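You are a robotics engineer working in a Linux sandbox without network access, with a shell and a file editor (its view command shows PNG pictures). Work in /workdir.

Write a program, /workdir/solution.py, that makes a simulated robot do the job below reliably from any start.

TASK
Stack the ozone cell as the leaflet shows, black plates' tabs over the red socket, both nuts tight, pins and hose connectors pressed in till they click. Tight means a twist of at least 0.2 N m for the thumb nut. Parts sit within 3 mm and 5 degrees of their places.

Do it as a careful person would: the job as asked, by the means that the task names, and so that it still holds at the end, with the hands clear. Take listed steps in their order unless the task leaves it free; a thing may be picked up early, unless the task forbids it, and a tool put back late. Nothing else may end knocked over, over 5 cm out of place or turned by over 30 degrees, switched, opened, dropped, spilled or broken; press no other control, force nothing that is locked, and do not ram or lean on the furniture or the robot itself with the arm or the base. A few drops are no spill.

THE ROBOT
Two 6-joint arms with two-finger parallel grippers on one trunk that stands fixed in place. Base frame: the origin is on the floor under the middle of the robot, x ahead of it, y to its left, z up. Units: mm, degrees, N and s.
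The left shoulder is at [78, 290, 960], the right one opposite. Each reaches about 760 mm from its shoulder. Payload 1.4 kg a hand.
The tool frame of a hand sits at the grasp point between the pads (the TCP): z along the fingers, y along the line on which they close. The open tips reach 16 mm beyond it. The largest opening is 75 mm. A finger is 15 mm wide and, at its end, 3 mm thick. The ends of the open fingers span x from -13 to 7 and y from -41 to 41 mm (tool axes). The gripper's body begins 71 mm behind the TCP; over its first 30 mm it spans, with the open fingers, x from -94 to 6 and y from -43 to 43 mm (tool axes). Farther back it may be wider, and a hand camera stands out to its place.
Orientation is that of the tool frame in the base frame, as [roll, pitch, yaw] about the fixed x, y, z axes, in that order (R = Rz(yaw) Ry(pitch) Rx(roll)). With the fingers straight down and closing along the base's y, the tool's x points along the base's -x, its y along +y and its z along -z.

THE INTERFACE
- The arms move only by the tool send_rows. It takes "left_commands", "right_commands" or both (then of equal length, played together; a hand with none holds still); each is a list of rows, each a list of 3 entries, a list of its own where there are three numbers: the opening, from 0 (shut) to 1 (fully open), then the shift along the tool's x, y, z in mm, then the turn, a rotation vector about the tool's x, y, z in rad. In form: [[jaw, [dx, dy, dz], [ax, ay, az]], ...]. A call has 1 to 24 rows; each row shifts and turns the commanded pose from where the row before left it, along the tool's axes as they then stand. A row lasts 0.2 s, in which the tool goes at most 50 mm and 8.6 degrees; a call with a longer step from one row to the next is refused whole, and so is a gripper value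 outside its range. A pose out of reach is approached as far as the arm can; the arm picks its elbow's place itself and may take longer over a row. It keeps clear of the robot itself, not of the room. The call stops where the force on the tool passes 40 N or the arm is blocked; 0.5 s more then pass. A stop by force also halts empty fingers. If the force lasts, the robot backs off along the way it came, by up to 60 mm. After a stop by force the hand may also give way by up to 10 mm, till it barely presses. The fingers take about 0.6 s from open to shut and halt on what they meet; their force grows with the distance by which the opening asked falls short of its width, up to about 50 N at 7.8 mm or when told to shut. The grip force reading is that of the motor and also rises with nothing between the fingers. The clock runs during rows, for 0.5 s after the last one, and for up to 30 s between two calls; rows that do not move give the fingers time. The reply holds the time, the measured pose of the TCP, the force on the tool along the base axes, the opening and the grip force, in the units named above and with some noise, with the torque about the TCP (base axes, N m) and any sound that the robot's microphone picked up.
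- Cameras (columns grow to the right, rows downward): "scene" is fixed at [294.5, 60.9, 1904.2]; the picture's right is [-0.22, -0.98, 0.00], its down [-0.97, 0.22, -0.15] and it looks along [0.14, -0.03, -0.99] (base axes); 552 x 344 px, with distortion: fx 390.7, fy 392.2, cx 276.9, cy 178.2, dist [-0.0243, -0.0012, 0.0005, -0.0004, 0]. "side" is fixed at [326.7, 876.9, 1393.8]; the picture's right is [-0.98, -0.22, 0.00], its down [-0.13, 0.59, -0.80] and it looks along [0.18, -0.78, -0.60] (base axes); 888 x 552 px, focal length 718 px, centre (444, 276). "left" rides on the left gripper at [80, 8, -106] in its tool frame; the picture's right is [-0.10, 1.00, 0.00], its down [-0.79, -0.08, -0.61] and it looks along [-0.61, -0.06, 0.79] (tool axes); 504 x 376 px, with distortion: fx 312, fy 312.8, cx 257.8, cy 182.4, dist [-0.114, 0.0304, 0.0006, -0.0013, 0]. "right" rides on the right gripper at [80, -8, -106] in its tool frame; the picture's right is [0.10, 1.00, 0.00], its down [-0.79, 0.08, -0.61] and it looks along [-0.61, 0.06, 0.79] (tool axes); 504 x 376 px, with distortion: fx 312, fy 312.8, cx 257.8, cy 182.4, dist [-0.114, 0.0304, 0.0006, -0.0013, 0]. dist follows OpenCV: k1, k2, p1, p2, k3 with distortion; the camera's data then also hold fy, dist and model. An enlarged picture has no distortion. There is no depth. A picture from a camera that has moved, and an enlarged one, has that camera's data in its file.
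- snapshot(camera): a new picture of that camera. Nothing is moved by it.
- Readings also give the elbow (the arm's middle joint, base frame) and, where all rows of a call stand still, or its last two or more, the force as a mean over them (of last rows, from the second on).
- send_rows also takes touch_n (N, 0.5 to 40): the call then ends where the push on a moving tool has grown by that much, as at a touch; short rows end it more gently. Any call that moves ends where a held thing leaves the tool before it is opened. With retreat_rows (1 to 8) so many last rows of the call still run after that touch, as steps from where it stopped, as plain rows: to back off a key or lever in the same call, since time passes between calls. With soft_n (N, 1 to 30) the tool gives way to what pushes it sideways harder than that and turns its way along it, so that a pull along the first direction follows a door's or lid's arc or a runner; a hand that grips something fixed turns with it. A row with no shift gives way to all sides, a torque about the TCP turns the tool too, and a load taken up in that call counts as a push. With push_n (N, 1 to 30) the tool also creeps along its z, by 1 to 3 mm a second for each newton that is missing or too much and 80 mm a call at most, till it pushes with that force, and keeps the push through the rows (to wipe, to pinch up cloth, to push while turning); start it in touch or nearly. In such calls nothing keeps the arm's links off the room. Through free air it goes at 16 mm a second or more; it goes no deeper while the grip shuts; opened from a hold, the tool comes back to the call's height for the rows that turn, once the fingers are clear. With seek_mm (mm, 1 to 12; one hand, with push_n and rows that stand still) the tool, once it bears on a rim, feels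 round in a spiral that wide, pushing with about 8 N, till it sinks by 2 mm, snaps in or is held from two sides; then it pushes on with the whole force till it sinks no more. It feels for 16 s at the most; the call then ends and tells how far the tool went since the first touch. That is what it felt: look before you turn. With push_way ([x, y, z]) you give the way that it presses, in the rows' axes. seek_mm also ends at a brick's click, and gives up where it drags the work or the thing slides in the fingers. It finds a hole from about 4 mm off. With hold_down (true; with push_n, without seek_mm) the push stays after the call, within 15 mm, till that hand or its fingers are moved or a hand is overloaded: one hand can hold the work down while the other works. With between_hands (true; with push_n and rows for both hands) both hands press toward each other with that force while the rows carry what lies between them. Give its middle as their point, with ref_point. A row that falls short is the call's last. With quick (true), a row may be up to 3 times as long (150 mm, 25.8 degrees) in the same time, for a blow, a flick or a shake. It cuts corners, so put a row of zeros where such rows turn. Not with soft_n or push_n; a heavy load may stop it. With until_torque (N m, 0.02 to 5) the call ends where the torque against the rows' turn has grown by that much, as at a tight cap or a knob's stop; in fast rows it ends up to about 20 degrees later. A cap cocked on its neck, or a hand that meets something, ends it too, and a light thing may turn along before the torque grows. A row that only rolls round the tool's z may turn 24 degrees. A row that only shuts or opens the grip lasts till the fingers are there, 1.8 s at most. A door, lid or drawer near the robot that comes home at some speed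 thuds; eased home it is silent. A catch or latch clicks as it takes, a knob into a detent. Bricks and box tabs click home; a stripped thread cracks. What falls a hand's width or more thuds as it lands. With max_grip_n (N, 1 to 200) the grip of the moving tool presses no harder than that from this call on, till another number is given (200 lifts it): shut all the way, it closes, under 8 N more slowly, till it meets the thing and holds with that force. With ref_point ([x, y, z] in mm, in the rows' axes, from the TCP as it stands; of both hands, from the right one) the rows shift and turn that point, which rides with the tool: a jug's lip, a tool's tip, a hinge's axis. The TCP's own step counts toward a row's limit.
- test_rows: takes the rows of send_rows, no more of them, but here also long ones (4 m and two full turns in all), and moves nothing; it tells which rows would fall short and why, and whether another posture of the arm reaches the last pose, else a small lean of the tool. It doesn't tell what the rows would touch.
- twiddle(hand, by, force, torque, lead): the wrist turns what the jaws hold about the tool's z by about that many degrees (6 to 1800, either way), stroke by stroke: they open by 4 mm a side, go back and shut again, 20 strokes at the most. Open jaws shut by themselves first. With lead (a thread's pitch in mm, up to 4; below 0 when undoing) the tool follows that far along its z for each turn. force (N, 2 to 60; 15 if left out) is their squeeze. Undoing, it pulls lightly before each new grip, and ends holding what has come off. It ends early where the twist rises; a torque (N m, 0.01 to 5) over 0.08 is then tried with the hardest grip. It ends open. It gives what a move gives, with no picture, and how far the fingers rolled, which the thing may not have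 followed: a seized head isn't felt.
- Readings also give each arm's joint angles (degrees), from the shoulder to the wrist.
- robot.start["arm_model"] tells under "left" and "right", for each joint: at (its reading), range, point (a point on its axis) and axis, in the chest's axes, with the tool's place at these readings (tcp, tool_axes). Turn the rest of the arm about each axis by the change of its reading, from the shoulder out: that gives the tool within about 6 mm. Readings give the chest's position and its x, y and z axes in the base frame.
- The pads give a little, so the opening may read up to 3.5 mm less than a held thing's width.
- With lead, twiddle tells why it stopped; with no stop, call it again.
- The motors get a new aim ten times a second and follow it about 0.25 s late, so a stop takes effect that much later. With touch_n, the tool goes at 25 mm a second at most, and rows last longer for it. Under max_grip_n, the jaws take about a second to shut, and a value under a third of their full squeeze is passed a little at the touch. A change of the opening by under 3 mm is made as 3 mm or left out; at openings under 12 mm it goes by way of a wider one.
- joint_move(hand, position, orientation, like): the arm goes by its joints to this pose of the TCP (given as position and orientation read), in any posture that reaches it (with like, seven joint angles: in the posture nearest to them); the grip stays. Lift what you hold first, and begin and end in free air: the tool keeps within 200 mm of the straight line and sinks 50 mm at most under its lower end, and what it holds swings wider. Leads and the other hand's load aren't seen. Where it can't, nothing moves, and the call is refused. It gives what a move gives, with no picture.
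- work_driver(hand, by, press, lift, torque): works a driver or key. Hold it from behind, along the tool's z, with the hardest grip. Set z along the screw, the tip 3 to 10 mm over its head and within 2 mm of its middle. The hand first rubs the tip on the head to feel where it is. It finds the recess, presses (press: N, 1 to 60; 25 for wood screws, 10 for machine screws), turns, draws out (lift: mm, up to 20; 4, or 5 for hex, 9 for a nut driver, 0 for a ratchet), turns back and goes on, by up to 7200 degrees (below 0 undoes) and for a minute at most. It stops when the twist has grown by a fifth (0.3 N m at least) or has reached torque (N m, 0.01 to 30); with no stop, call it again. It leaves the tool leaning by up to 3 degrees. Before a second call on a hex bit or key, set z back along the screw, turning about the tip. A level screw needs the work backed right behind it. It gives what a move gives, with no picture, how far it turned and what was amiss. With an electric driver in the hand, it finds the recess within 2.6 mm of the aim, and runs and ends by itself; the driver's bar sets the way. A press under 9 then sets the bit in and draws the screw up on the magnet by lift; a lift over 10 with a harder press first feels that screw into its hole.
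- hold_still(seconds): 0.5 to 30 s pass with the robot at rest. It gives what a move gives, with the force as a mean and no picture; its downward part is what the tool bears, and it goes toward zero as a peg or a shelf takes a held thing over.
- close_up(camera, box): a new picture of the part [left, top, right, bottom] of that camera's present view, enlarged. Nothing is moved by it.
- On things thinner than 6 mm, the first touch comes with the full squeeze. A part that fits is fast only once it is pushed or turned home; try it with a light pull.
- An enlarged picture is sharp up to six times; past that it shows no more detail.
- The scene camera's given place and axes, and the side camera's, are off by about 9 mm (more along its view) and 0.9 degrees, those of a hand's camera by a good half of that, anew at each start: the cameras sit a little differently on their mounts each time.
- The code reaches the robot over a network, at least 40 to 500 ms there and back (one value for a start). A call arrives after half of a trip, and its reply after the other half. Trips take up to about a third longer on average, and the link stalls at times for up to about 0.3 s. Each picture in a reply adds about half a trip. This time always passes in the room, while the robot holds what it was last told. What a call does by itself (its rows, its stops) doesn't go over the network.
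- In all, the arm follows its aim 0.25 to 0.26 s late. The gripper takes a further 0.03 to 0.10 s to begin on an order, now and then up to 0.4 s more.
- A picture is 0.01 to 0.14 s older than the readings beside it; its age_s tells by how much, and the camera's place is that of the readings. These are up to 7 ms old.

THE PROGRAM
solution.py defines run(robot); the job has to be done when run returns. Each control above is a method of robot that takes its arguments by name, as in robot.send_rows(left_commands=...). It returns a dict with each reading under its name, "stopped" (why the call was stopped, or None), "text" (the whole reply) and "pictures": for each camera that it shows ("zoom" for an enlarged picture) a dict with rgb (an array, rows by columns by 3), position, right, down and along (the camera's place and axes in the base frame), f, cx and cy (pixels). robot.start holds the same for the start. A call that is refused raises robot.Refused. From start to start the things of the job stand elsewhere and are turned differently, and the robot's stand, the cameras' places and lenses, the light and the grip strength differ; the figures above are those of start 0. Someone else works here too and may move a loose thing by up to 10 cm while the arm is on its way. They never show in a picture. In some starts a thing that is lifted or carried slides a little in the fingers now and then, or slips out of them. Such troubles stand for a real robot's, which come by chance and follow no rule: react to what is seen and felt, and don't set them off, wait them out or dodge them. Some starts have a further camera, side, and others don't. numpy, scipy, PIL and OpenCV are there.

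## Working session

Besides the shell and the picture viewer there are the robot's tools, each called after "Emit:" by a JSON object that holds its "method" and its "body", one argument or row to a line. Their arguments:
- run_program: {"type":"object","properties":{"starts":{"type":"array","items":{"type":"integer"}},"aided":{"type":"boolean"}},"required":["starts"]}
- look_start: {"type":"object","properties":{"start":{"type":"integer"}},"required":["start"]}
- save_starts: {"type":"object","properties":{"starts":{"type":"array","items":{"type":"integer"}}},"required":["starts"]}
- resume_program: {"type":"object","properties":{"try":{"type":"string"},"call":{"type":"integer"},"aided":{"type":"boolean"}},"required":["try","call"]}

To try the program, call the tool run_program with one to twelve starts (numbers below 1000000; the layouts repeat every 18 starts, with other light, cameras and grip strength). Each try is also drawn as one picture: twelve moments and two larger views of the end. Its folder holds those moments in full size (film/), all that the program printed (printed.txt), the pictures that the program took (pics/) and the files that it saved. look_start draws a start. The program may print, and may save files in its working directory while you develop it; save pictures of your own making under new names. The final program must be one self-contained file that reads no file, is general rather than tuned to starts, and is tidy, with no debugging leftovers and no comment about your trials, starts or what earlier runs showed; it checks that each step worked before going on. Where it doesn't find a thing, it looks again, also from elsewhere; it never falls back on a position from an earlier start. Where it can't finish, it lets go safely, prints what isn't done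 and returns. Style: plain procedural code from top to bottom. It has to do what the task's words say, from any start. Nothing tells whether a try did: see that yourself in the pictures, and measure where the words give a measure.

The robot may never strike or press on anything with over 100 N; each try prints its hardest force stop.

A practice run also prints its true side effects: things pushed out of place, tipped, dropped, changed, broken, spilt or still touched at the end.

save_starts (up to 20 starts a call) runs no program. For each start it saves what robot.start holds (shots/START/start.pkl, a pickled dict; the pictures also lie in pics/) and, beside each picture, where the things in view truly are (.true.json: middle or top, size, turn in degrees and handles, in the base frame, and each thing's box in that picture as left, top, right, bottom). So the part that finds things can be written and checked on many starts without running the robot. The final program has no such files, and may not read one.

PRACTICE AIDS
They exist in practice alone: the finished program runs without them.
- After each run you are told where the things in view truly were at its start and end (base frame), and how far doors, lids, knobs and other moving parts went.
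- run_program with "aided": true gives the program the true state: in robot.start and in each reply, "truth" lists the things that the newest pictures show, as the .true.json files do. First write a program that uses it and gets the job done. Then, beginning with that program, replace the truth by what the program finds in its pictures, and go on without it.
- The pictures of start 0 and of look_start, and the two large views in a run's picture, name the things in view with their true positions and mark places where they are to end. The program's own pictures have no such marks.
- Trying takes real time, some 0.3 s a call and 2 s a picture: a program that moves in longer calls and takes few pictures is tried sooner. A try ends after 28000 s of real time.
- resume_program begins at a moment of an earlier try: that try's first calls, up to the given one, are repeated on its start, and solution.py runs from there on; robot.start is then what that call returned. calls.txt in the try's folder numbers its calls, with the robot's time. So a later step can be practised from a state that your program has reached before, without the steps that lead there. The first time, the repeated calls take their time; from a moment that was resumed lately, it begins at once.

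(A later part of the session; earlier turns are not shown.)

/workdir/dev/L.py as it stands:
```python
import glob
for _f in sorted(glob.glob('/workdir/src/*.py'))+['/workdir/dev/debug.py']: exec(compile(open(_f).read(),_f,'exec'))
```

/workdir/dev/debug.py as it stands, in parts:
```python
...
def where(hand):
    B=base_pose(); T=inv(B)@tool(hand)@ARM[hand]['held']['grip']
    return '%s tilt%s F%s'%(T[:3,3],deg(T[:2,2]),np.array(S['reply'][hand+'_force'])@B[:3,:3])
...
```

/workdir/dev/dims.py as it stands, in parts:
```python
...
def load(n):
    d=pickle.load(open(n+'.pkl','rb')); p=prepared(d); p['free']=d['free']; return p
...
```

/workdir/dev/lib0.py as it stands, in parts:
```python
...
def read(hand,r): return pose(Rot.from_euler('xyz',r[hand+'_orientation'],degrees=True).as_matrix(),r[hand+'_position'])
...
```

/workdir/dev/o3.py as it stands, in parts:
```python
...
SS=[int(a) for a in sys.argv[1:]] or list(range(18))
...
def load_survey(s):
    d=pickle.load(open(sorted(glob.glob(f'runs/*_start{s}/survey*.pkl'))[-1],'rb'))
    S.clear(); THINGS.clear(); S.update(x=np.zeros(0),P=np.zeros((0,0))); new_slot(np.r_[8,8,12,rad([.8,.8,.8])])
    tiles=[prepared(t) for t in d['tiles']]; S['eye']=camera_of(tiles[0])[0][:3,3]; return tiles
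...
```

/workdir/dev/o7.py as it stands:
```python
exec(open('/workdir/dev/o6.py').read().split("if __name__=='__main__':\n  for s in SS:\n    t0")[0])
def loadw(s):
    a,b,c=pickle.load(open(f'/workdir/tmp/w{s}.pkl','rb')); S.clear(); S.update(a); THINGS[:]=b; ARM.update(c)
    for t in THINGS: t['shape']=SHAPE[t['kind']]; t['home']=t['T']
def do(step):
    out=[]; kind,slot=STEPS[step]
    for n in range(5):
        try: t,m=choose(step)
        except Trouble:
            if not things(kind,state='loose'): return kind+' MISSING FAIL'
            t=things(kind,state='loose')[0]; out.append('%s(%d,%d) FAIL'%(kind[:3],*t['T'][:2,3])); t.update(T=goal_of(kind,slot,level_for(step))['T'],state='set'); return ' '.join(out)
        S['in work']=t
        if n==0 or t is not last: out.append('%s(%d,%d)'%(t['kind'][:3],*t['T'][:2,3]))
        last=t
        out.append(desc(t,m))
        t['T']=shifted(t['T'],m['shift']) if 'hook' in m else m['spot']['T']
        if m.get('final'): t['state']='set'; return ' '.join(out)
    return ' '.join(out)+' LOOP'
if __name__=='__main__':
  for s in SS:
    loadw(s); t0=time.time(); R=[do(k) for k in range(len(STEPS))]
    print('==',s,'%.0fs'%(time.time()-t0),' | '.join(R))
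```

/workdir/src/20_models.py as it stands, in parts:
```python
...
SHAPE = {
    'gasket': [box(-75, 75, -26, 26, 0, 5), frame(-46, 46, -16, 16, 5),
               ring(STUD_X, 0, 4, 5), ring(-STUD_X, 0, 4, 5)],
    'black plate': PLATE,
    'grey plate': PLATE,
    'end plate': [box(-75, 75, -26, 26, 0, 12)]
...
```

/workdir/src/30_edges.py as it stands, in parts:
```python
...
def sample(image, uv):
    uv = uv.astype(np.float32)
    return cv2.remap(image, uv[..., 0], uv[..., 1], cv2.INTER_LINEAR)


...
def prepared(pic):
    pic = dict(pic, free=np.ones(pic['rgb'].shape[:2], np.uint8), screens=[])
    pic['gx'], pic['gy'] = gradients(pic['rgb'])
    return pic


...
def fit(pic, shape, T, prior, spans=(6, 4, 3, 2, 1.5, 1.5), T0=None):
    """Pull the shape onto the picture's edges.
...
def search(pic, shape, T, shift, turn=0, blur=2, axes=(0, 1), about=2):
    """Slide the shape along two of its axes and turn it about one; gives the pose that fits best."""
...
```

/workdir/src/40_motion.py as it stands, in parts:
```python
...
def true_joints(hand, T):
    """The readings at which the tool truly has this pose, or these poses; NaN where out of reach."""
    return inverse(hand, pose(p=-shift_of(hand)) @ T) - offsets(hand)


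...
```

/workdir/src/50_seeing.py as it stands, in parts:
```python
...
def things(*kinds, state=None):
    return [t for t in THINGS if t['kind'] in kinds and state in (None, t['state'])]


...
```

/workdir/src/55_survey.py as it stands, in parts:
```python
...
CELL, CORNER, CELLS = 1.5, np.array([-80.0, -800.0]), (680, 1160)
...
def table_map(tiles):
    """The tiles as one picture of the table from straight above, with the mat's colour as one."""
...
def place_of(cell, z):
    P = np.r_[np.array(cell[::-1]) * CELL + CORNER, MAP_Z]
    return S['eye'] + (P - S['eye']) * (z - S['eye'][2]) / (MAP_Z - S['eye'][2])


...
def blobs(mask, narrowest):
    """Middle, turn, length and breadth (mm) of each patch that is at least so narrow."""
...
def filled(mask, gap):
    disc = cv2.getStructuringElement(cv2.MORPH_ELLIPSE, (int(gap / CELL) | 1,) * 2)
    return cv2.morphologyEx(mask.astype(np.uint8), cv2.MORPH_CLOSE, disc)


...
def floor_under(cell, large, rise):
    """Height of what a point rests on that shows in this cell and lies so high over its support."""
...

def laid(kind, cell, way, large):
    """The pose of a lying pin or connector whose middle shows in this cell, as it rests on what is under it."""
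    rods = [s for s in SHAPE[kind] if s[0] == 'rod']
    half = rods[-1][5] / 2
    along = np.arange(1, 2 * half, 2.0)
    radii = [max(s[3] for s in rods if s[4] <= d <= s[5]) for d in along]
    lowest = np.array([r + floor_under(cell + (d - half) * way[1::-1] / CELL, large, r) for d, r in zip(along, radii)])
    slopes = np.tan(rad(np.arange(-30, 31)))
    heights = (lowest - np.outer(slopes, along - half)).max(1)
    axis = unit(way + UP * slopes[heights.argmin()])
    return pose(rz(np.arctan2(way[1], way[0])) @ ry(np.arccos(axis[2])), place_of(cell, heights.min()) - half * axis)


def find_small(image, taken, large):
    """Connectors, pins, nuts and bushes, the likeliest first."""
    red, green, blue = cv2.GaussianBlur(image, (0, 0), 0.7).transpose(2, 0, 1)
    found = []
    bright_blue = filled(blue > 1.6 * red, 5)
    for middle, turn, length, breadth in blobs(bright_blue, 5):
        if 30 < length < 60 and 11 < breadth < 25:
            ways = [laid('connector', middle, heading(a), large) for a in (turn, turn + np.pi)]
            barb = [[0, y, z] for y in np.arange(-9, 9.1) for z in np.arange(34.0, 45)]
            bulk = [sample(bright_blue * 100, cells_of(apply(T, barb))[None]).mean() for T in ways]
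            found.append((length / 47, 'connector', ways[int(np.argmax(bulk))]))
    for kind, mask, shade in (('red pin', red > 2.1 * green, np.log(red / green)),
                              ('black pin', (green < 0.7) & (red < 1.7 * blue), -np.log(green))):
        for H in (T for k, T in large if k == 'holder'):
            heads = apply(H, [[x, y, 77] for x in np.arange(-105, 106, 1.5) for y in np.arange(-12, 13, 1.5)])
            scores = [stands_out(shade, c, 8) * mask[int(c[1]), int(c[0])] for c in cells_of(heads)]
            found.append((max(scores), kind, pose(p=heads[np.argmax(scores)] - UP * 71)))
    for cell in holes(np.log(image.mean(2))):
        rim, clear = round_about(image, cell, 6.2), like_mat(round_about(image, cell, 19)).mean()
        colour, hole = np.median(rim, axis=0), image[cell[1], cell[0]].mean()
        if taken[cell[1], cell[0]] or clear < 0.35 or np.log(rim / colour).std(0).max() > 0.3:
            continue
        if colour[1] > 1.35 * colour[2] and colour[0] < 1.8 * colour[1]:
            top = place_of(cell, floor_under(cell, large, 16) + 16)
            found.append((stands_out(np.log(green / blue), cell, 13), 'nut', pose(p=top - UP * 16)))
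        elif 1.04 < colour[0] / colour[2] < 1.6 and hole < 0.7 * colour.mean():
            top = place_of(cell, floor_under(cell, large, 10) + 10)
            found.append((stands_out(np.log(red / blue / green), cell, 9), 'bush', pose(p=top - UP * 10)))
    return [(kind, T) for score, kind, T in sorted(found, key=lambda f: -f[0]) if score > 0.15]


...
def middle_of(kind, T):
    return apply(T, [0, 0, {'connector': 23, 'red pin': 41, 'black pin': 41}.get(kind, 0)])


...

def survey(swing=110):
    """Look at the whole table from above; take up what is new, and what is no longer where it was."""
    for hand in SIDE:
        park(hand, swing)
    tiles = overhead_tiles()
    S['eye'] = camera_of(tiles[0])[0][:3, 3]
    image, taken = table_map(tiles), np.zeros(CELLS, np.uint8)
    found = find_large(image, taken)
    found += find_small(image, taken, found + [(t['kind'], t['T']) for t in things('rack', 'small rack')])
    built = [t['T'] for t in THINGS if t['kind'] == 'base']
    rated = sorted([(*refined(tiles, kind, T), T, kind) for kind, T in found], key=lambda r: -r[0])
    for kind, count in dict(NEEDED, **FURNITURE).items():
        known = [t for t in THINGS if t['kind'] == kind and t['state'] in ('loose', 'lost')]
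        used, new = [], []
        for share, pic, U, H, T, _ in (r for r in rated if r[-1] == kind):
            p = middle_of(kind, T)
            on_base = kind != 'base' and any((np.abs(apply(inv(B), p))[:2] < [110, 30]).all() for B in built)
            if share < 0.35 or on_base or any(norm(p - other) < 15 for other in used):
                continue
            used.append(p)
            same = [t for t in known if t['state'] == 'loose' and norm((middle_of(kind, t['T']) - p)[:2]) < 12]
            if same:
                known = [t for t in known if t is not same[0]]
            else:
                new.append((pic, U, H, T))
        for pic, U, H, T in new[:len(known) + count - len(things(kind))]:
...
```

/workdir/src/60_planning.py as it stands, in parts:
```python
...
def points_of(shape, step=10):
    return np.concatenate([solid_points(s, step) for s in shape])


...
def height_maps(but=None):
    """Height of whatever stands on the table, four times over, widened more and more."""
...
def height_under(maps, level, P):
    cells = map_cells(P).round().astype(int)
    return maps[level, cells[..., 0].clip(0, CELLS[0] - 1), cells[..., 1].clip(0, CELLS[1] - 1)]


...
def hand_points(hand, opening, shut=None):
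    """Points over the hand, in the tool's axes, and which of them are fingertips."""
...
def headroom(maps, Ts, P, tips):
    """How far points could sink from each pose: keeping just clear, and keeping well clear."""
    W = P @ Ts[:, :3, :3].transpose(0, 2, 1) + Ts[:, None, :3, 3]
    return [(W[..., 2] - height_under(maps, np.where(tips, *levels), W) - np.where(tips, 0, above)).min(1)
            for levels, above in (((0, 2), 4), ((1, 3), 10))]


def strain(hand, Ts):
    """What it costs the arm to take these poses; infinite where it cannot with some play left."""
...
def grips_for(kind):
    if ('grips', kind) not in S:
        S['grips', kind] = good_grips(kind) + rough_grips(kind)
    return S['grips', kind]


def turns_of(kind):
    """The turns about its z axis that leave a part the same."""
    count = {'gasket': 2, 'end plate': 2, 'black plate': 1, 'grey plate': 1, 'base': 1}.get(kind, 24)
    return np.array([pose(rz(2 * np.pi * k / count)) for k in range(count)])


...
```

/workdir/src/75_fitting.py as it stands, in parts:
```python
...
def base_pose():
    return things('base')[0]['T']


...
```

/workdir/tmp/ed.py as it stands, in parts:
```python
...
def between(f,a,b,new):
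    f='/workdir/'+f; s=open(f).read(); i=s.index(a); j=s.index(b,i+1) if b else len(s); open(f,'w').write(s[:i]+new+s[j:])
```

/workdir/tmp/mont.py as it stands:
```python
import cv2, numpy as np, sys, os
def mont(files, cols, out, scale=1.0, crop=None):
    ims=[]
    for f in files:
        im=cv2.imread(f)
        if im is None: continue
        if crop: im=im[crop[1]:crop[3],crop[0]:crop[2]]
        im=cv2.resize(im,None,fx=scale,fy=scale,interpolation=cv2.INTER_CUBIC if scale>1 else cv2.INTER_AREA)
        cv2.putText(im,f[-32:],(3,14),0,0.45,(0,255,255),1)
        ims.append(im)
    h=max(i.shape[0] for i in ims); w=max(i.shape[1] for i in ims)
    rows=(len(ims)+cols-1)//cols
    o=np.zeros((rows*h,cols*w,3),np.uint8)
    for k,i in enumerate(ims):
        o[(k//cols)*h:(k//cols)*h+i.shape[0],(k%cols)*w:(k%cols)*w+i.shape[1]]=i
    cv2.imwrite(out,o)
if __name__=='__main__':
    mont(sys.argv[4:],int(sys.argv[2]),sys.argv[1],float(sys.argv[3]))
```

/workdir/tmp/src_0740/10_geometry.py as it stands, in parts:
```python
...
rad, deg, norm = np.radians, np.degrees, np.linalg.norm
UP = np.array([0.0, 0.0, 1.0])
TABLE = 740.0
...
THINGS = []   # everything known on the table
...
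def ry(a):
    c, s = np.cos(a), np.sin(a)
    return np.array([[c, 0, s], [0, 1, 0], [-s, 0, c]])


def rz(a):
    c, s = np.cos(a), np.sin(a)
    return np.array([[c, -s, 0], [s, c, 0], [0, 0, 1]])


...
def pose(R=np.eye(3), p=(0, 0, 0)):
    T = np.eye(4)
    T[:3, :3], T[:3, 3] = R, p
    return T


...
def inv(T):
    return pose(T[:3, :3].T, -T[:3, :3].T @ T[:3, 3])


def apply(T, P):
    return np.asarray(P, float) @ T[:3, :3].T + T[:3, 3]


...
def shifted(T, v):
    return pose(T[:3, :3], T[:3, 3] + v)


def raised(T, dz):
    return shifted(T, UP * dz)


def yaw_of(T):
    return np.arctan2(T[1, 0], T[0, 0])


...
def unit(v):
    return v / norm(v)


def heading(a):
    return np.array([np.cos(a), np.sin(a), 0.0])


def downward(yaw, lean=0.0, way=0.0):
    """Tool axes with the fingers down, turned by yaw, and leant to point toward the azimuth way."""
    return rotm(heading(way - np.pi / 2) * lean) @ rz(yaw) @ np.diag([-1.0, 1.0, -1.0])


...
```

View /workdir/tmp/a.png

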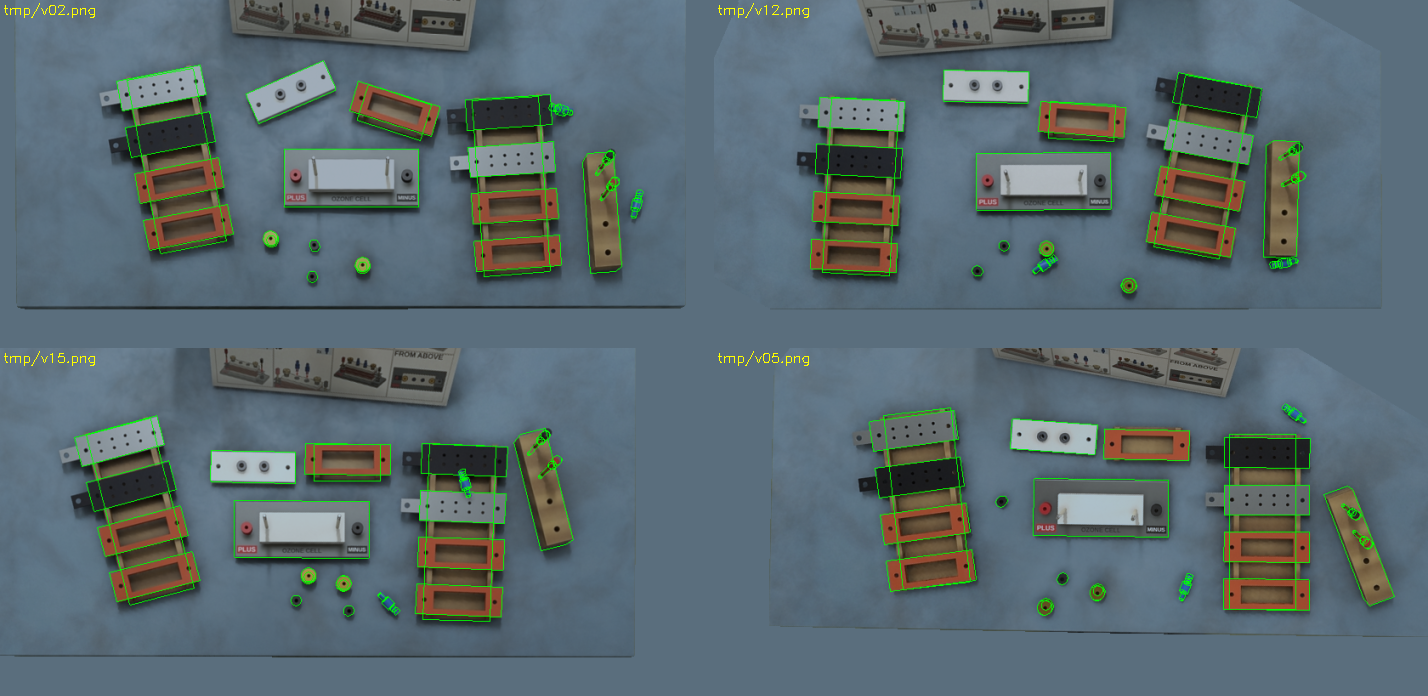

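```bash
cd /workdir; grep "== 12\|== 2 \|== 15" tmp/o7?.txt | cut -c1-520; grep "== 5" tmp/o7a.txt | cut -c1-800;  cat > dev/v4.py <<'E'
exec(open('/workdir/dev/o7.py').read().split("if __name__=='__main__':\n  for s in SS:\n    loadw")[0])
np.set_printoptions(precision=1)
for s in SS:
  loadw(s)
  for k in range(5): do(k)
  thing=t=things('black plate',state='loose')[0]; R=min(things('rack'),key=lambda r:norm((r['T']-t['T'])[:3,3]))
  way=R['T'][:3,1]*np.sign(R['T'][:3,1]@(np.array([60,0,0])-t['T'][:3,3])); T=t['T']; distance=83; hand='right'
  P = points_of(thing['shape'], 8); around, without = height_maps(), height_maps(thing)
  edge = apply(T, [6, 0, 0]) - way * 26; yaw = np.arctan2(-way[1], -way[0])
  for lean,aside,roll,opening in [(l,0,0,o) for l in range(25,51,5) for o in(66,40)]:
            R = downward(yaw + rad(aside + roll), rad(lean), yaw + rad(aside))
            points, tips = hand_points(hand, opening)
            low = points[tips] @ R.T
            floor = low[:, 2].min()
            deep = min(6.0, T[2, 3] - TABLE - 0.9)
            touching = low[low[:, 2] < floor + deep + P[:, 2].max() + 2]
            start = pose(R, edge - way * (8 + (touching @ way).max()) - UP * (floor + deep))
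            poses = np.array([shifted(start, way * d) for d in np.linspace(0, distance + 8, 8)])
            W=apply(poses[0],points); c=W[:,2]-height_under(around,np.where(tips,0,2),W)
            print(lean,opening,strain(hand,poses).max(),headroom(without, poses, points, tips)[0].min().round(1),headroom(around, poses[:1], points, tips)[0].min().round(1),points[c.argmin()],W[c.argmin()])
E
python3 dev/v4.py 2
```

```text
tmp/o7a.txt:== 2 8s gas(491,342) l[w10 15/0>15/0 d4] | bla(573,358) l[w52 20/0>20/0 d5] | gas(446,-248) r[w10 30/0>30/0 d4] | gre(529,-243) r[w52 35/0>35/0 d5] | gas(409,326) l[w10 15/0>15/0 d4] | bla(612,-237) FAIL | gas(363,-253) r[w10 30/0>30/0 d4] | gre(656,374) l-drag124(l44,o66) l[w52 20/0>20/0 d5] | gas(617,-37) r[w10 40/0>40/0 d5] | end(654,146) l[w52 40/0>40/0 d0] | bus(325,109) l[w18 0/0>0/0 d0] | bus(381,105) r[w18 20/0>20/0 d0] | nut(391,182) l[w26 0/0>0/0 d0] | nut(344,20) r[w26 20/0>20/0 d0] | red(462
tmp/o7b.txt:== 12 19s gas(451,417) l[w10 5/0>5/0 d4] | bla(534,413) l[w52 5/0>5/0 d5] | gas(485,-183) r[w10 40/0>40/0 d5] | gre(617,408) l-drag82(l34,o66) l[w52 10/0>10/0 d5] | gas(368,422) l[w10 0/0>0/0 d4] | bla(648,-214) FAIL | gas(404,-166) l[w10 30/0>30/0 d4] | gre(566,-199) r[w52 0/0>0/0 d0]@403,-168,757 l[w52 35/0>35/0 d6] | gas(606,22) r[w10 45/-5>45/-5 d6] | end(668,191) l[w58 35/0>35/0 d0] | bus(342,207) l[w18 0/0>0/0 d0] | bus(387,160) l[w18 20/0>20/0 d0] | nut(316,-59) l[w26 0/0>0/0 d0] | nut(381,85) l[
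tmp/o7b.txt:== 15 20s gas(493,421) l[w10 5/0>5/0 d4] | bla(573,441) l[w52 0/5>0/5 d9] | gas(455,-141) l[w10 35/0>35/0 d4] | gre(537,-144) r[w52 5/0>5/0 d0]@454,-141,757 l[w52 40/0>40/0 d6] | gas(413,399) l[w10 0/0>0/0 d4] | bla(620,-147) FAIL | gas(371,-138) l[w10 15/0>15/0 d4] | gre(653,463) l-drag125(l45,o66) l[w52 0/0>0/0 d5] | gas(620,59) l[w10 45/5>45/5 d6] | end(611,227) l[w58 25/0>25/0 d0] | bus(355,55) l[w18 0/0>0/0 d0] | bus(373,149) l[w18 0/0>0/0 d0] | nut(403,65) l[w26 0/0>0/0 d0] | nut(416,127) l[w26 0/
== 5 22s gas(519,299) l[w10 35/5>35/5 d6] | bla(601,311) l[w52 35/5>35/5 d10] | gas(487,-303) r[w10 30/-5>30/-5 d5] | gre(570,-303) r-drag41(l19,o66) r[w52 -30/0>-30/0 d5] | gas(403,-304) r[w10 40/0>40/0 d5] | bla(653,-302) r-drag248(l39,o66) r[w52 -30/0>-30/0 d5] | gas(436,287) l[w10 40/0>40/0 d5] | gre(683,323) l-drag249(l50,o66) l[w52 -30/0>-30/0 d5] | gas(664,-89) r[w29 40/0>40/0 d0]@528,-298,757 r[w10 40/0>40/0 d5] | end(675,77) FAIL | bus(557,169) l[w18 25/0>25/0 d0] | bus(421,58) r[w18 25/0>25/0 d0] | nut(372,87) l[w26 25/0>25/0 d0] | nut(400,-4) r[w26 25/0>25/0 d0] | red(513,-461) r[w15 45/0>45/0 d0] | bla(560,-440) r[w15 25/0>25/0 d0] | con(387,-154) r[w16 -25/0>65/0 d0] | con(708,-371) r[w8 21/-30>25/0 d0]@431,-211,748 r[w16 -35/0>55/0 d0]
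25 66 inf 6.0 11.0 [  7.  -33.   16.5] [ 651.7 -262.   751. ]
25 40 inf 6.0 11.0 [  7.  -20.   16.5] [ 650.8 -249.   751. ]
30 66 1.2994475674233532 6.0 11.0 [  7.  -33.   16.5] [ 652.3 -262.   751. ]
30 40 1.2994475674233532 6.0 11.0 [  7.  -20.   16.5] [ 651.4 -249.   751. ]
35 66 0.0 6.0 11.0 [  7.  -33.   16.5] [ 652.9 -261.9  751. ]
35 40 0.0 6.0 11.0 [  7.  -20.   16.5] [ 652.1 -249.   751. ]
40 66 0.0 6.0 10.0 [  7. -33.  -7.] [ 638.4 -262.9  769. ]
40 40 0.0 6.0 4.6 [  7. -20.   0.] [ 642.1 -249.6  763.6]
45 66 0.0 6.0 3.7 [ 7.  37.5  0. ] [ 637.7 -192.3  762.7]
45 40 0.0 6.0 3.7 [  7. -20.   0.] [ 641.6 -249.7  762.7]
50 66 0.0 6.0 2.6 [  7. -33.   0.] [ 642.  -262.7  761.6]
50 40 0.0 6.0 2.6 [  7. -20.   0.] [ 641.1 -249.7  761.6]
```

```bash
cd /workdir; cat > dev/v4.py <<'E'
exec(open('/workdir/dev/o7.py').read().split("if __name__=='__main__':\n  for s in SS:\n    loadw")[0])
np.set_printoptions(precision=0)
loadw(5)
for k in range(9): do(k)
t=things('end plate')[0]; maps=height_maps(t); print(t['T'][:3,3],deg(yaw_of(t['T'])),base_pose()[:3,3])
for g in grips_for('end plate'):
  if g['across']==58:
    for U in turns_of('end plate'):
        T=t['T']@U@g['G']; 
        if T[0,2]>.55:
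            P,tips=hand_points('left',g['opening'],g['across']); W=apply(T,P); c=W[:,2]-height_under(maps,np.where(tips,0,2),W)-4*~tips
            print(round(deg(np.arcsin(-T[2,0]))),strain('left',T).round(),strain('left',raised(T,12)).round(),deg(true_joints('left',T)),c.min().round(1),P[c.argmin()],W[c.argmin()])
E
python3 dev/v4.py 2
```

```text
[675.  77. 740.] 86.86549751622252 [551.  -9. 744.]
-35 inf inf [-24.  68.  63.  16. -12. 163.] -67.2 [-94.  31. -71.] [555.  53. 775.]
35 inf inf [-22.  nan  nan  nan -11. -15.] 6.3 [ 89.  20. -99.] [541. 105. 799.]
40 inf inf [-22.  81.  27.  34. -12. -15.] -5.6 [ 89.  20. -99.] [538. 105. 787.]
45 4.0 5.0 [-23.  73.  47.  17. -14. -14.] -17.7 [ 89.  20. -99.] [536. 105. 775.]
50 0.0 0.0 [-23.  69.  58.   5. -15. -13.] -30.0 [ 89.  20. -99.] [536. 105. 763.]
55 0.0 0.0 [-24.  66.  67.  -6. -17. -12.] -42.3 [ 89.  20. -99.] [536. 105. 751.]
```

```bash
cd /workdir; for s in 2 4 8; do grep -E "^[0-9]+ (base|move|land|set|ledge|low|down|look)" runs/039_start$s/log.txt | python3 -c "
import sys,re
o=''
for l in sys.stdin:
    p=l.split()
    if p[1]=='move': o+='\n'+p[2]+p[3][:3]+' '+re.search(r'[lr](\[w.*?\]|-drag\S*)',l).group(0)
    elif p[1]=='base': o+=' B' if '(base' in l or ' base' in l.split(')')[0][8:] else ' b0'
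    elif p[1]=='land': o+=' L%s'%p[5]
    elif p[1]=='ledge': o+=' g'
    elif p[1]=='look': o+=' k'+re.search(r'\((\S+)',l).group(1)
    elif p[1]=='down': o+=' d'+p[2]
    elif p[1]=='set': o+=' S'+p[2]+' '+' '.join(p[3:6])
print(o)" ; done | cut -c1-150
```

```text
0gas l[w10 15/0>15/0 d4] k0.97 d0.20 B L0.33 g g S0.99 [-0.4 0.6 1.1
1bla l[w52 10/5>10/5 d11] k0.91 d-1.22 B L0.41 g S0.85 [1.1 0. 0.7
2gas r[w10 25/0>25/0 d5] k0.91 d-0.44 B L0.42 g S0.97 [0.4 -0.5 0.3
3gre r[w52 30/0>30/0 d6] k0.91 d-1.60 B L0.37 g S0.87 [-0.6 0.5 0.5
4gas l[w10 15/0>15/0 d5] k0.99 d-1.36 B L0.47 g S0.94 [0. 0.2 0.6
5bla r[w52 25/-5>25/-5 d11] k0.86 d-0.29 B L0.36 g S0.90 [1.1 -0.5 0.2
6gas r[w10 25/0>25/0 d5] k1.00 d-1.10 B L0.70 g S0.99 [-0.1 -0.4 0.4
7gre l-drag125(l45,o66) k0.94
7gre l[w52 25/0>25/0 d6] k0.84 d-2.75 B L1.06 g g g S0.86 [0.4 1. 0.7
8gas r[w10 40/0>40/0 d5] k0.99 d-2.75 B L0.43 g S0.95 [0.2 -0.1 0.5
9end l-drag41(l34,o0) k0.91
9end l[w52 30/0>30/0 d1] k0.97 d0.83 B L0.48 g g g g S0.96 [0.6 -0.8 0.5
10bus l[w18 0/0>0/0 d0] k0.86 d0.53 B L0.12 g S0.84 [-0.1 -0.1 -0.1
11bus r[w18 -15/0>-15/0 d0] k0.92 d-0.17 B L0.41 g S0.86 [0.2 0.2 0.8
12nut l[w26 0/0>0/0 d0] k0.77 d0.43 B L0.95
13nut r[w26 -15/0>-15/0 d0] k0.76 d-0.79 B L0.18
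14red r[w15 40/0>40/0 d0] k0.95 d0.67 B L0.10 k0.83 d-1.37
15bla r[w15 15/0>15/0 d0] k0.96 d-1.26 B L0.34
16con r[w16 26/13>-35/0 d0] k0.31
16con r[w16 45/0>45/0 d0] k0.57 d-0.19 B
16con l[w16 45/0>-45/0 d0] k0.47
16con r[w16 -30/0>60/0 d0] k0.66 d0.17 B L0.41 B L0.26 k0.68 d-3.77
17con r[w16 -10/0>80/0 d0] k0.69 d-0.24 B L0.49 k0.65 d-0.33

0gas l[w10 10/0>10/0 d4] k1.00 d-2.85 B L0.38 g S0.98 [0.6 1. 0.5
1bla l[w52 0/0>0/0 d5] k0.82 d-0.33 B L0.57 g S0.83 [-0.4 0.1 1.2
2gas l[w10 20/0>20/0 d6] k0.99 d-0.45 B L0.43 g g S1.00 [0.5 -0.6 0.4
3gre r[w52 0/0>0/0 d0] k0.82 d-2.24 b0
3gre l[w52 30/0>30/0 d6] k0.89 d0.18 B L0.26 g S0.82 [0.7 0.9 0.7
4gas l[w10 0/0>0/0 d4] k0.98 d-0.53 B L0.98 g g S0.96 [0.5 0.7 0.6
5bla r[w52 40/0>40/0 d7] k0.82 d-0.42 B L0.27 g S0.86 [0.6 -0.1 0.2
6gas l[w10 10/0>10/0 d4] k1.00 d0.70 B L0.54 g S0.99 [-0.3 0.1 0.5
7gre l[w52 -25/0>-25/0 d5] k0.87 d-0.18 B L0.71 g g g g S0.94 [-0.4 -0.5 1.3
8gas l[w10 40/5>40/5 d7] k0.99 d0.16 B L0.48 g S0.97 [-0.2 0.2 0.
9end l[w52 -30/0>-30/0 d0] k0.97 d-0.15 B L1.28 g S0.96 [0.9 -0.7 0.7
10bus l[w18 0/0>0/0 d0] k0.82 d0.51 B L0.18 g g S0.62 [-1.8 0.4 -5.8
11bus l[w18 0/0>0/0 d0] k0.81 d0.26 B L0.12 g S0.73 [-0.2 -0.6 0.4
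12nut l[w26 0/0>0/0 d0] k0.74 d-0.52 B L0.42 B L0.38
13nut l[w26 0/0>0/0 d0] k0.78 d-1.39 B L0.41 B L0.53
14red r[w15 50/0>50/0 d0] k0.86 d0.00 B L0.99 B

0gas l[w10 5/0>5/0 d4] k1.00 d-0.02 B L0.57 g S0.97 [-1.2 0.5 1.9
1bla l[w52 0/0>0/0 d7] k0.90 d-2.42 B L0.29 g S0.90 [-0.3 -0.2 0.6
2gas l[w10 25/0>25/0 d5] k0.99 d-2.03 b0 L0.33 g S0.99 [-0.4 -0.8 0.6
3gre r[w52 20/-5>20/-5 d11] k0.83 d-0.90 B L0.90 B L0.64 g S0.75 [-0.8 0.4 1.3
4gas l[w10 0/0>0/0 d5] k0.98 d-0.75 B L0.60 g S0.96 [-0.2 -0.2 1.
5bla r[w52 30/0>30/0 d7] k0.84 d-1.26 B L0.45 g S0.85 [-0.1 0.3 0.2
6gas l[w10 15/0>15/0 d5] k1.00 d0.65 B L0.50 g S1.00 [-0.7 -0.3 0.6
7gre l[w52 0/0>0/0 d5] k0.76 d0.47 B L0.37 g S0.71 [0.2 0. 1.4
8gas l[w10 40/5>40/5 d7] k1.00 d0.15 B L0.62 g S0.99 [0.5 -0.1 -0.2
9end l[w52 -25/0>-25/0 d0] k0.93 d-1.27
9end l[w52 -10/0>-10/0 d0] k0.88 d-0.22 B L0.40 g S0.92 [-0.3 0.5 1.3
10bus l[w18 0/0>0/0 d0] k0.77 d0.52 B L0.07 g g S0.63 [0.7 1.4 -4.8
11bus l[w18 0/0>0/0 d0] k0.88 d0.65 B L0.98 g S0.59 [-0.1 -1.3 -3.1
12nut l[w26 0/0>0/0 d0] k0.77 d-0.65 B L0.19
13nut l[w26 0/0>0/0 d0] k0.86 d-0.22 B L0.35 B L0.08
```

```bash
cd /workdir/runs/039_start2; python3 ../../tmp/mont.py ../../tmp/a.png 3 0.6 p1034.jpg p1048.jpg p1071.jpg p1086.jpg p1146.jpg p1132.jpg; grep -E "^10(5[0-9]|6[0-4]) " log.txt | cut -c1-150
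```

```text
1052 down -0.19 [0.7 0.5 -0.2] (-0.20 0.20 2.30)
1058 base (end plate base) (0.59 349 6.42) [0. -0. 0.6 2.5 0.5 -0.4] <p1058>
1059 held connector (0.62 0.63) 314 [0.8 0.2 -1.9 0.3 0.5 0.2] 14.4
1059 near <p1059>
1064 move 16 connector [383.5 -117.3 748. ] l[w16 45/0>-45/0 d0]
```

View /workdir/tmp/a.png

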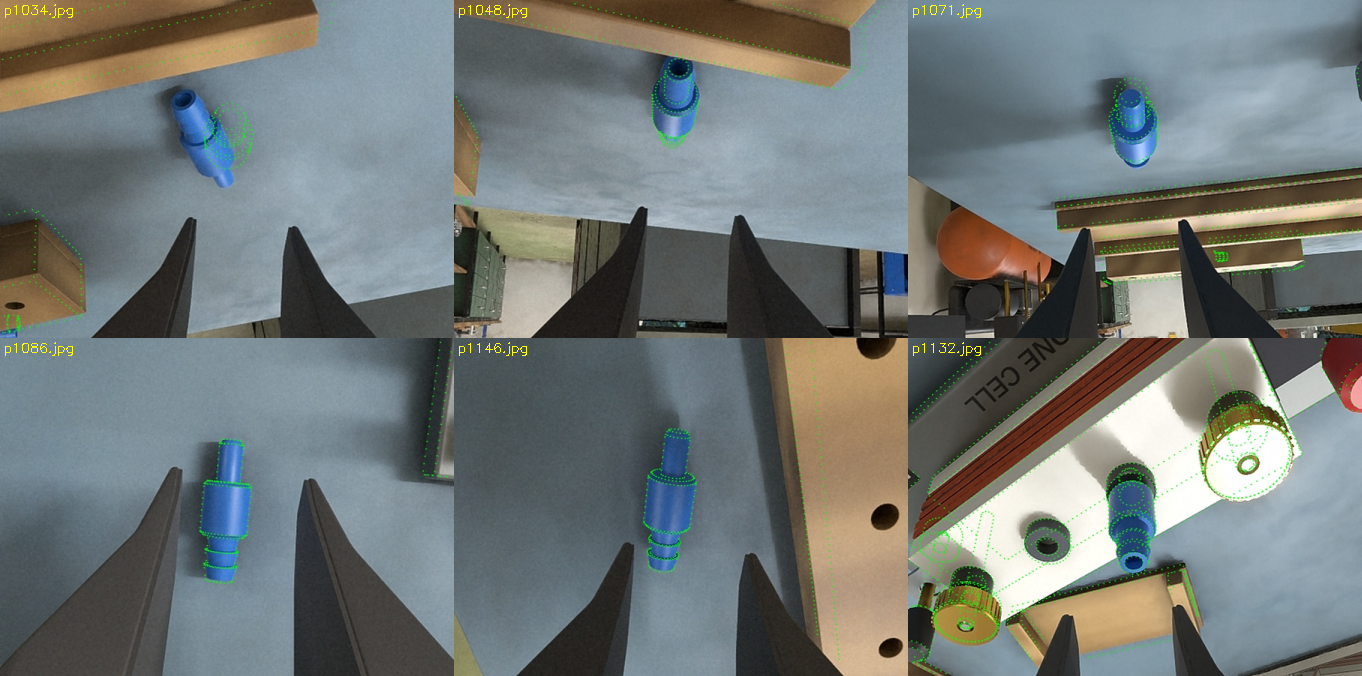

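```bash
cd /workdir; cat > dev/v9.py <<'E'
exec(open('/workdir/dev/L.py').read())
for n in (1034,1048,1071,1086,1146):
    p=pickle.load(open(f'runs/039_start2/p{n}.pkl','rb')); free=p['free']; p=prepared(p); p['free']=free
    T=min([T for k,T in p['things'] if k=='connector'],key=lambda T:norm(T[:3,3])); W=p['C']@T
    mid=middle_of('connector',W); a=np.arctan2(W[1,2],W[0,2]); out=[]
    for turn in (0,np.pi):
        T=inv(p['C'])@pose(rz(a+turn)@ry(np.pi/2),np.r_[mid[:2],748]-23.75*heading(a+turn))
        U,sc=search(p,SHAPE['connector'],T,(20,25),16,axes=(1,2),about=0)
        U,share,count,H=fit(p,SHAPE['connector'],U,[2,5,5,.1,.1,.01])
        out.append('%.2f %.2f %d'%(sc,share,count))
    print(n,out,deg(np.arccos(abs(unit(T[:3,3])@T[:3,2]))).round())
E
python3 dev/v9.py; cat > dev/v10.py <<'E'
exec(open('/workdir/dev/o3.py').read().split("if __name__")[0])
for s in SS:
    tiles=load_survey(s); image=table_map(tiles)
    red, green, blue = cv2.GaussianBlur(image, (0, 0), 0.7).transpose(2, 0, 1)
    print(s,[(round(l),round(b)) for m,t,l,b in blobs(filled(blue > 1.6 * red, 5), 5) if l>15],end='; ')
E
python3 dev/v10.py
```

```text
1034 ['0.55 0.68 285', '0.48 0.33 326'] 50.0
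1048 ['0.61 0.56 292', '0.59 0.68 261'] 24.0
1071 ['0.56 0.47 260', '0.71 0.72 279'] 29.0
1086 ['0.52 0.66 384', '0.32 0.33 397'] 78.0
1146 ['0.60 0.68 371', '0.36 0.34 359'] 66.0
0 [(46, 16), (47, 17)]; 1 [(47, 17), (45, 21)]; 2 [(40, 16), (48, 17)]; 3 [(48, 16), (47, 18)]; 4 [(45, 20), (49, 17)]; 5 [(47, 17), (49, 17)]; 6 [(47, 17), (46, 16)]; 7 [(48, 16), (48, 17)]; 8 [(46, 16), (48, 18)]; 9 [(46, 18), (49, 18)]; 10 [(47, 17), (47, 17)]; 11 [(48, 18), (50, 16)]; 12 [(49, 18), (46, 19)]; 13 [(47, 18), (47, 19)]; 14 [(46, 17), (46, 16)]; 15 [(46, 19), (45, 17)]; 16 [(48, 16), (46, 15)]; 17 [(47, 17), (46, 17)]; 
```

```bash
cd /workdir; ls runs/039_start4/pics | tail -14 | tr '\n' ' '; f=$(ls runs/039_start4/pics/*.json | tail -1); cat $f | tr -d ' \n' | cut -c1-500
python3 - <<'E'
import sys; sys.path.insert(0,'tmp'); from ed import *
f='src/55_survey.py'
between(f,"def laid(","def find_small(",'''def laid(kind, cell, way, large, shown=99):
    """The pose of a lying pin or connector whose middle shows in this cell, as it rests on what is under it.

    Only so much of its length is shown; the rest is hidden under something.
    """
    rods = [s for s in SHAPE[kind] if s[0] == 'rod']
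    half = rods[-1][5] / 2
    along = np.arange(1, 2 * half, 2.0)
    radii = [max(s[3] for s in rods if s[4] <= d <= s[5]) for d in along]
    out = np.clip(along - half, 3 - shown / 2, shown / 2 - 3)
    lowest = np.array([r + floor_under(cell + d * way[1::-1] / CELL, large, r) for d, r in zip(out, radii)])
    slopes = np.tan(rad(np.arange(-30, 31)))
    heights = (lowest - np.outer(slopes, along - half)).max(1)
    axis = unit(way + UP * slopes[heights.argmin()])
    return pose(rz(np.arctan2(way[1], way[0])) @ ry(np.arccos(axis[2])), place_of(cell, heights.min()) - half * axis)


def shaft_of(image, cell):
    """How clearly a pin's shaft runs from a handle that shows in this cell, and the way from its tip to the handle."""
    ways = [heading(a) for a in rad(np.arange(0, 360, 3))]
    lines = np.array([[cell + (np.outer(np.arange(-66, -15, 3), way) + np.cross(UP, way) * aside)[:, 1::-1] / CELL
                       for aside in (0, -6, 6)] for way in ways])
    shade = np.log(sample(image, lines.reshape(len(ways), -1, 2)) + 0.05).reshape(*lines.shape[:3], 3)
    contrast = np.percentile(norm(shade[:, 1:] - shade[:, :1], axis=-1).min(1), 25, axis=1)
    return contrast.max(), ways[contrast.argmax()]


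''')
sub(f,"laid('connector', middle, heading(a), large) for","laid('connector', middle, heading(a), large, length) for")
sub(f,"""            found.append((max(scores), kind, pose(p=heads[np.argmax(scores)] - UP * 71)))
""","""            found.append((max(scores), kind, pose(p=heads[np.argmax(scores)] - UP * 71)))
        if things(kind, state='lost'):
            for middle, _, length, breadth in blobs(filled(mask, 5), 9):
                if 17 < length < 34 and 11 < breadth < 23:
                    clarity, way = shaft_of(image, np.array(middle))
                    found.append((clarity, kind, laid(kind, middle - 29 * way[1::-1] / CELL, way, large)))
""")
sub(f,"""    found += find_small(image, taken, found + [(t['kind'], t['T']) for t in things('rack', 'small rack')])
    built = [t['T'] for t in THINGS if t['kind'] == 'base']
""","""    built = [t['T'] for t in things('base')]
    found = [(kind, T) for kind, T in found if not over_cell(T[:3, 3], built, 30)]
    found += find_small(image, taken, found + [(t['kind'], t['T']) for t in things('base', 'rack', 'small rack')])
""")
sub(f,"""            on_base = kind != 'base' and any((np.abs(apply(inv(B), p))[:2] < [110, 30]).all() for B in built)
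            if share < 0.35 or on_base or any(""","""            if share < 0.35 or over_cell(p, built, 0) or any(""")
sub(f,"def survey(swing=110):",'''def over_cell(p, bases, margin):
    return any((np.abs(apply(inv(B), p))[:2] < np.array([110, 30]) + margin * np.array([0, 0.5])).all() for B in bases)


def survey(swing=110):''')
E
sed -n '/^def over_cell/,$p' src/55_survey.py
```

```text
801_scene.json 801_scene.png 802_zoom.json 802_zoom.png 803_zoom.json 803_zoom.png 804_zoom.json 804_zoom.png 805_zoom.json 805_zoom.png 806_zoom.json 806_zoom.png 807_zoom.json 807_zoom.png {"position":[57.8,151.9,2236.2],"right":[-0.312,-0.9501,0.0],"down":[-0.9281,0.3048,-0.2139],"along":[0.2032,-0.0667,-0.9769],"f":1192.3,"cx":132.0,"cy":77.7,"age_s":0.048}
def over_cell(p, bases, margin):
    return any((np.abs(apply(inv(B), p))[:2] < np.array([110, 30]) + margin * np.array([0, 0.5])).all() for B in bases)


def survey(swing=110):
    """Look at the whole table from above; take up what is new, and what is no longer where it was."""
    for hand in SIDE:
        park(hand, swing)
    tiles = overhead_tiles()
    S['eye'] = camera_of(tiles[0])[0][:3, 3]
    image, taken = table_map(tiles), np.zeros(CELLS, np.uint8)
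    found = find_large(image, taken)
    built = [t['T'] for t in things('base')]
    found = [(kind, T) for kind, T in found if not over_cell(T[:3, 3], built, 30)]
    found += find_small(image, taken, found + [(t['kind'], t['T']) for t in things('base', 'rack', 'small rack')])
    rated = sorted([(*refined(tiles, kind, T), T, kind) for kind, T in found], key=lambda r: -r[0])
    for kind, count in dict(NEEDED, **FURNITURE).items():
        known = [t for t in THINGS if t['kind'] == kind and t['state'] in ('loose', 'lost')]
        used, new = [], []
        for share, pic, U, H, T, _ in (r for r in rated if r[-1] == kind):
            p = middle_of(kind, T)
            if share < 0.35 or over_cell(p, built, 0) or any(norm(p - other) < 15 for other in used):
                continue
            used.append(p)
            same = [t for t in known if t['state'] == 'loose' and norm((middle_of(kind, t['T']) - p)[:2]) < 12]
            if same:
                known = [t for t in known if t is not same[0]]
            else:
                new.append((pic, U, H, T))
        for pic, U, H, T in new[:len(known) + count - len(things(kind))]:
            if len(things(kind)) < count:
                thing = add_thing(kind, T, 1)
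            else:
                thing = known.pop(int(np.argmin([norm((t['T'] - T)[:2, 3]) + 500 * (t['state'] != 'lost') for t in known])))
            set_pose(thing, T, 40, 10, np.r_[6, rad([8, 8])] if kind == 'connector' else RESTING)
            thing.update(state='loose', checked=False)
            absorb(pic, thing, U, H / 4)
    if things('base') and 'easel' not in S:
        S['easel'] = easel_outline(image, taken, things('base')[0]['T'])
```

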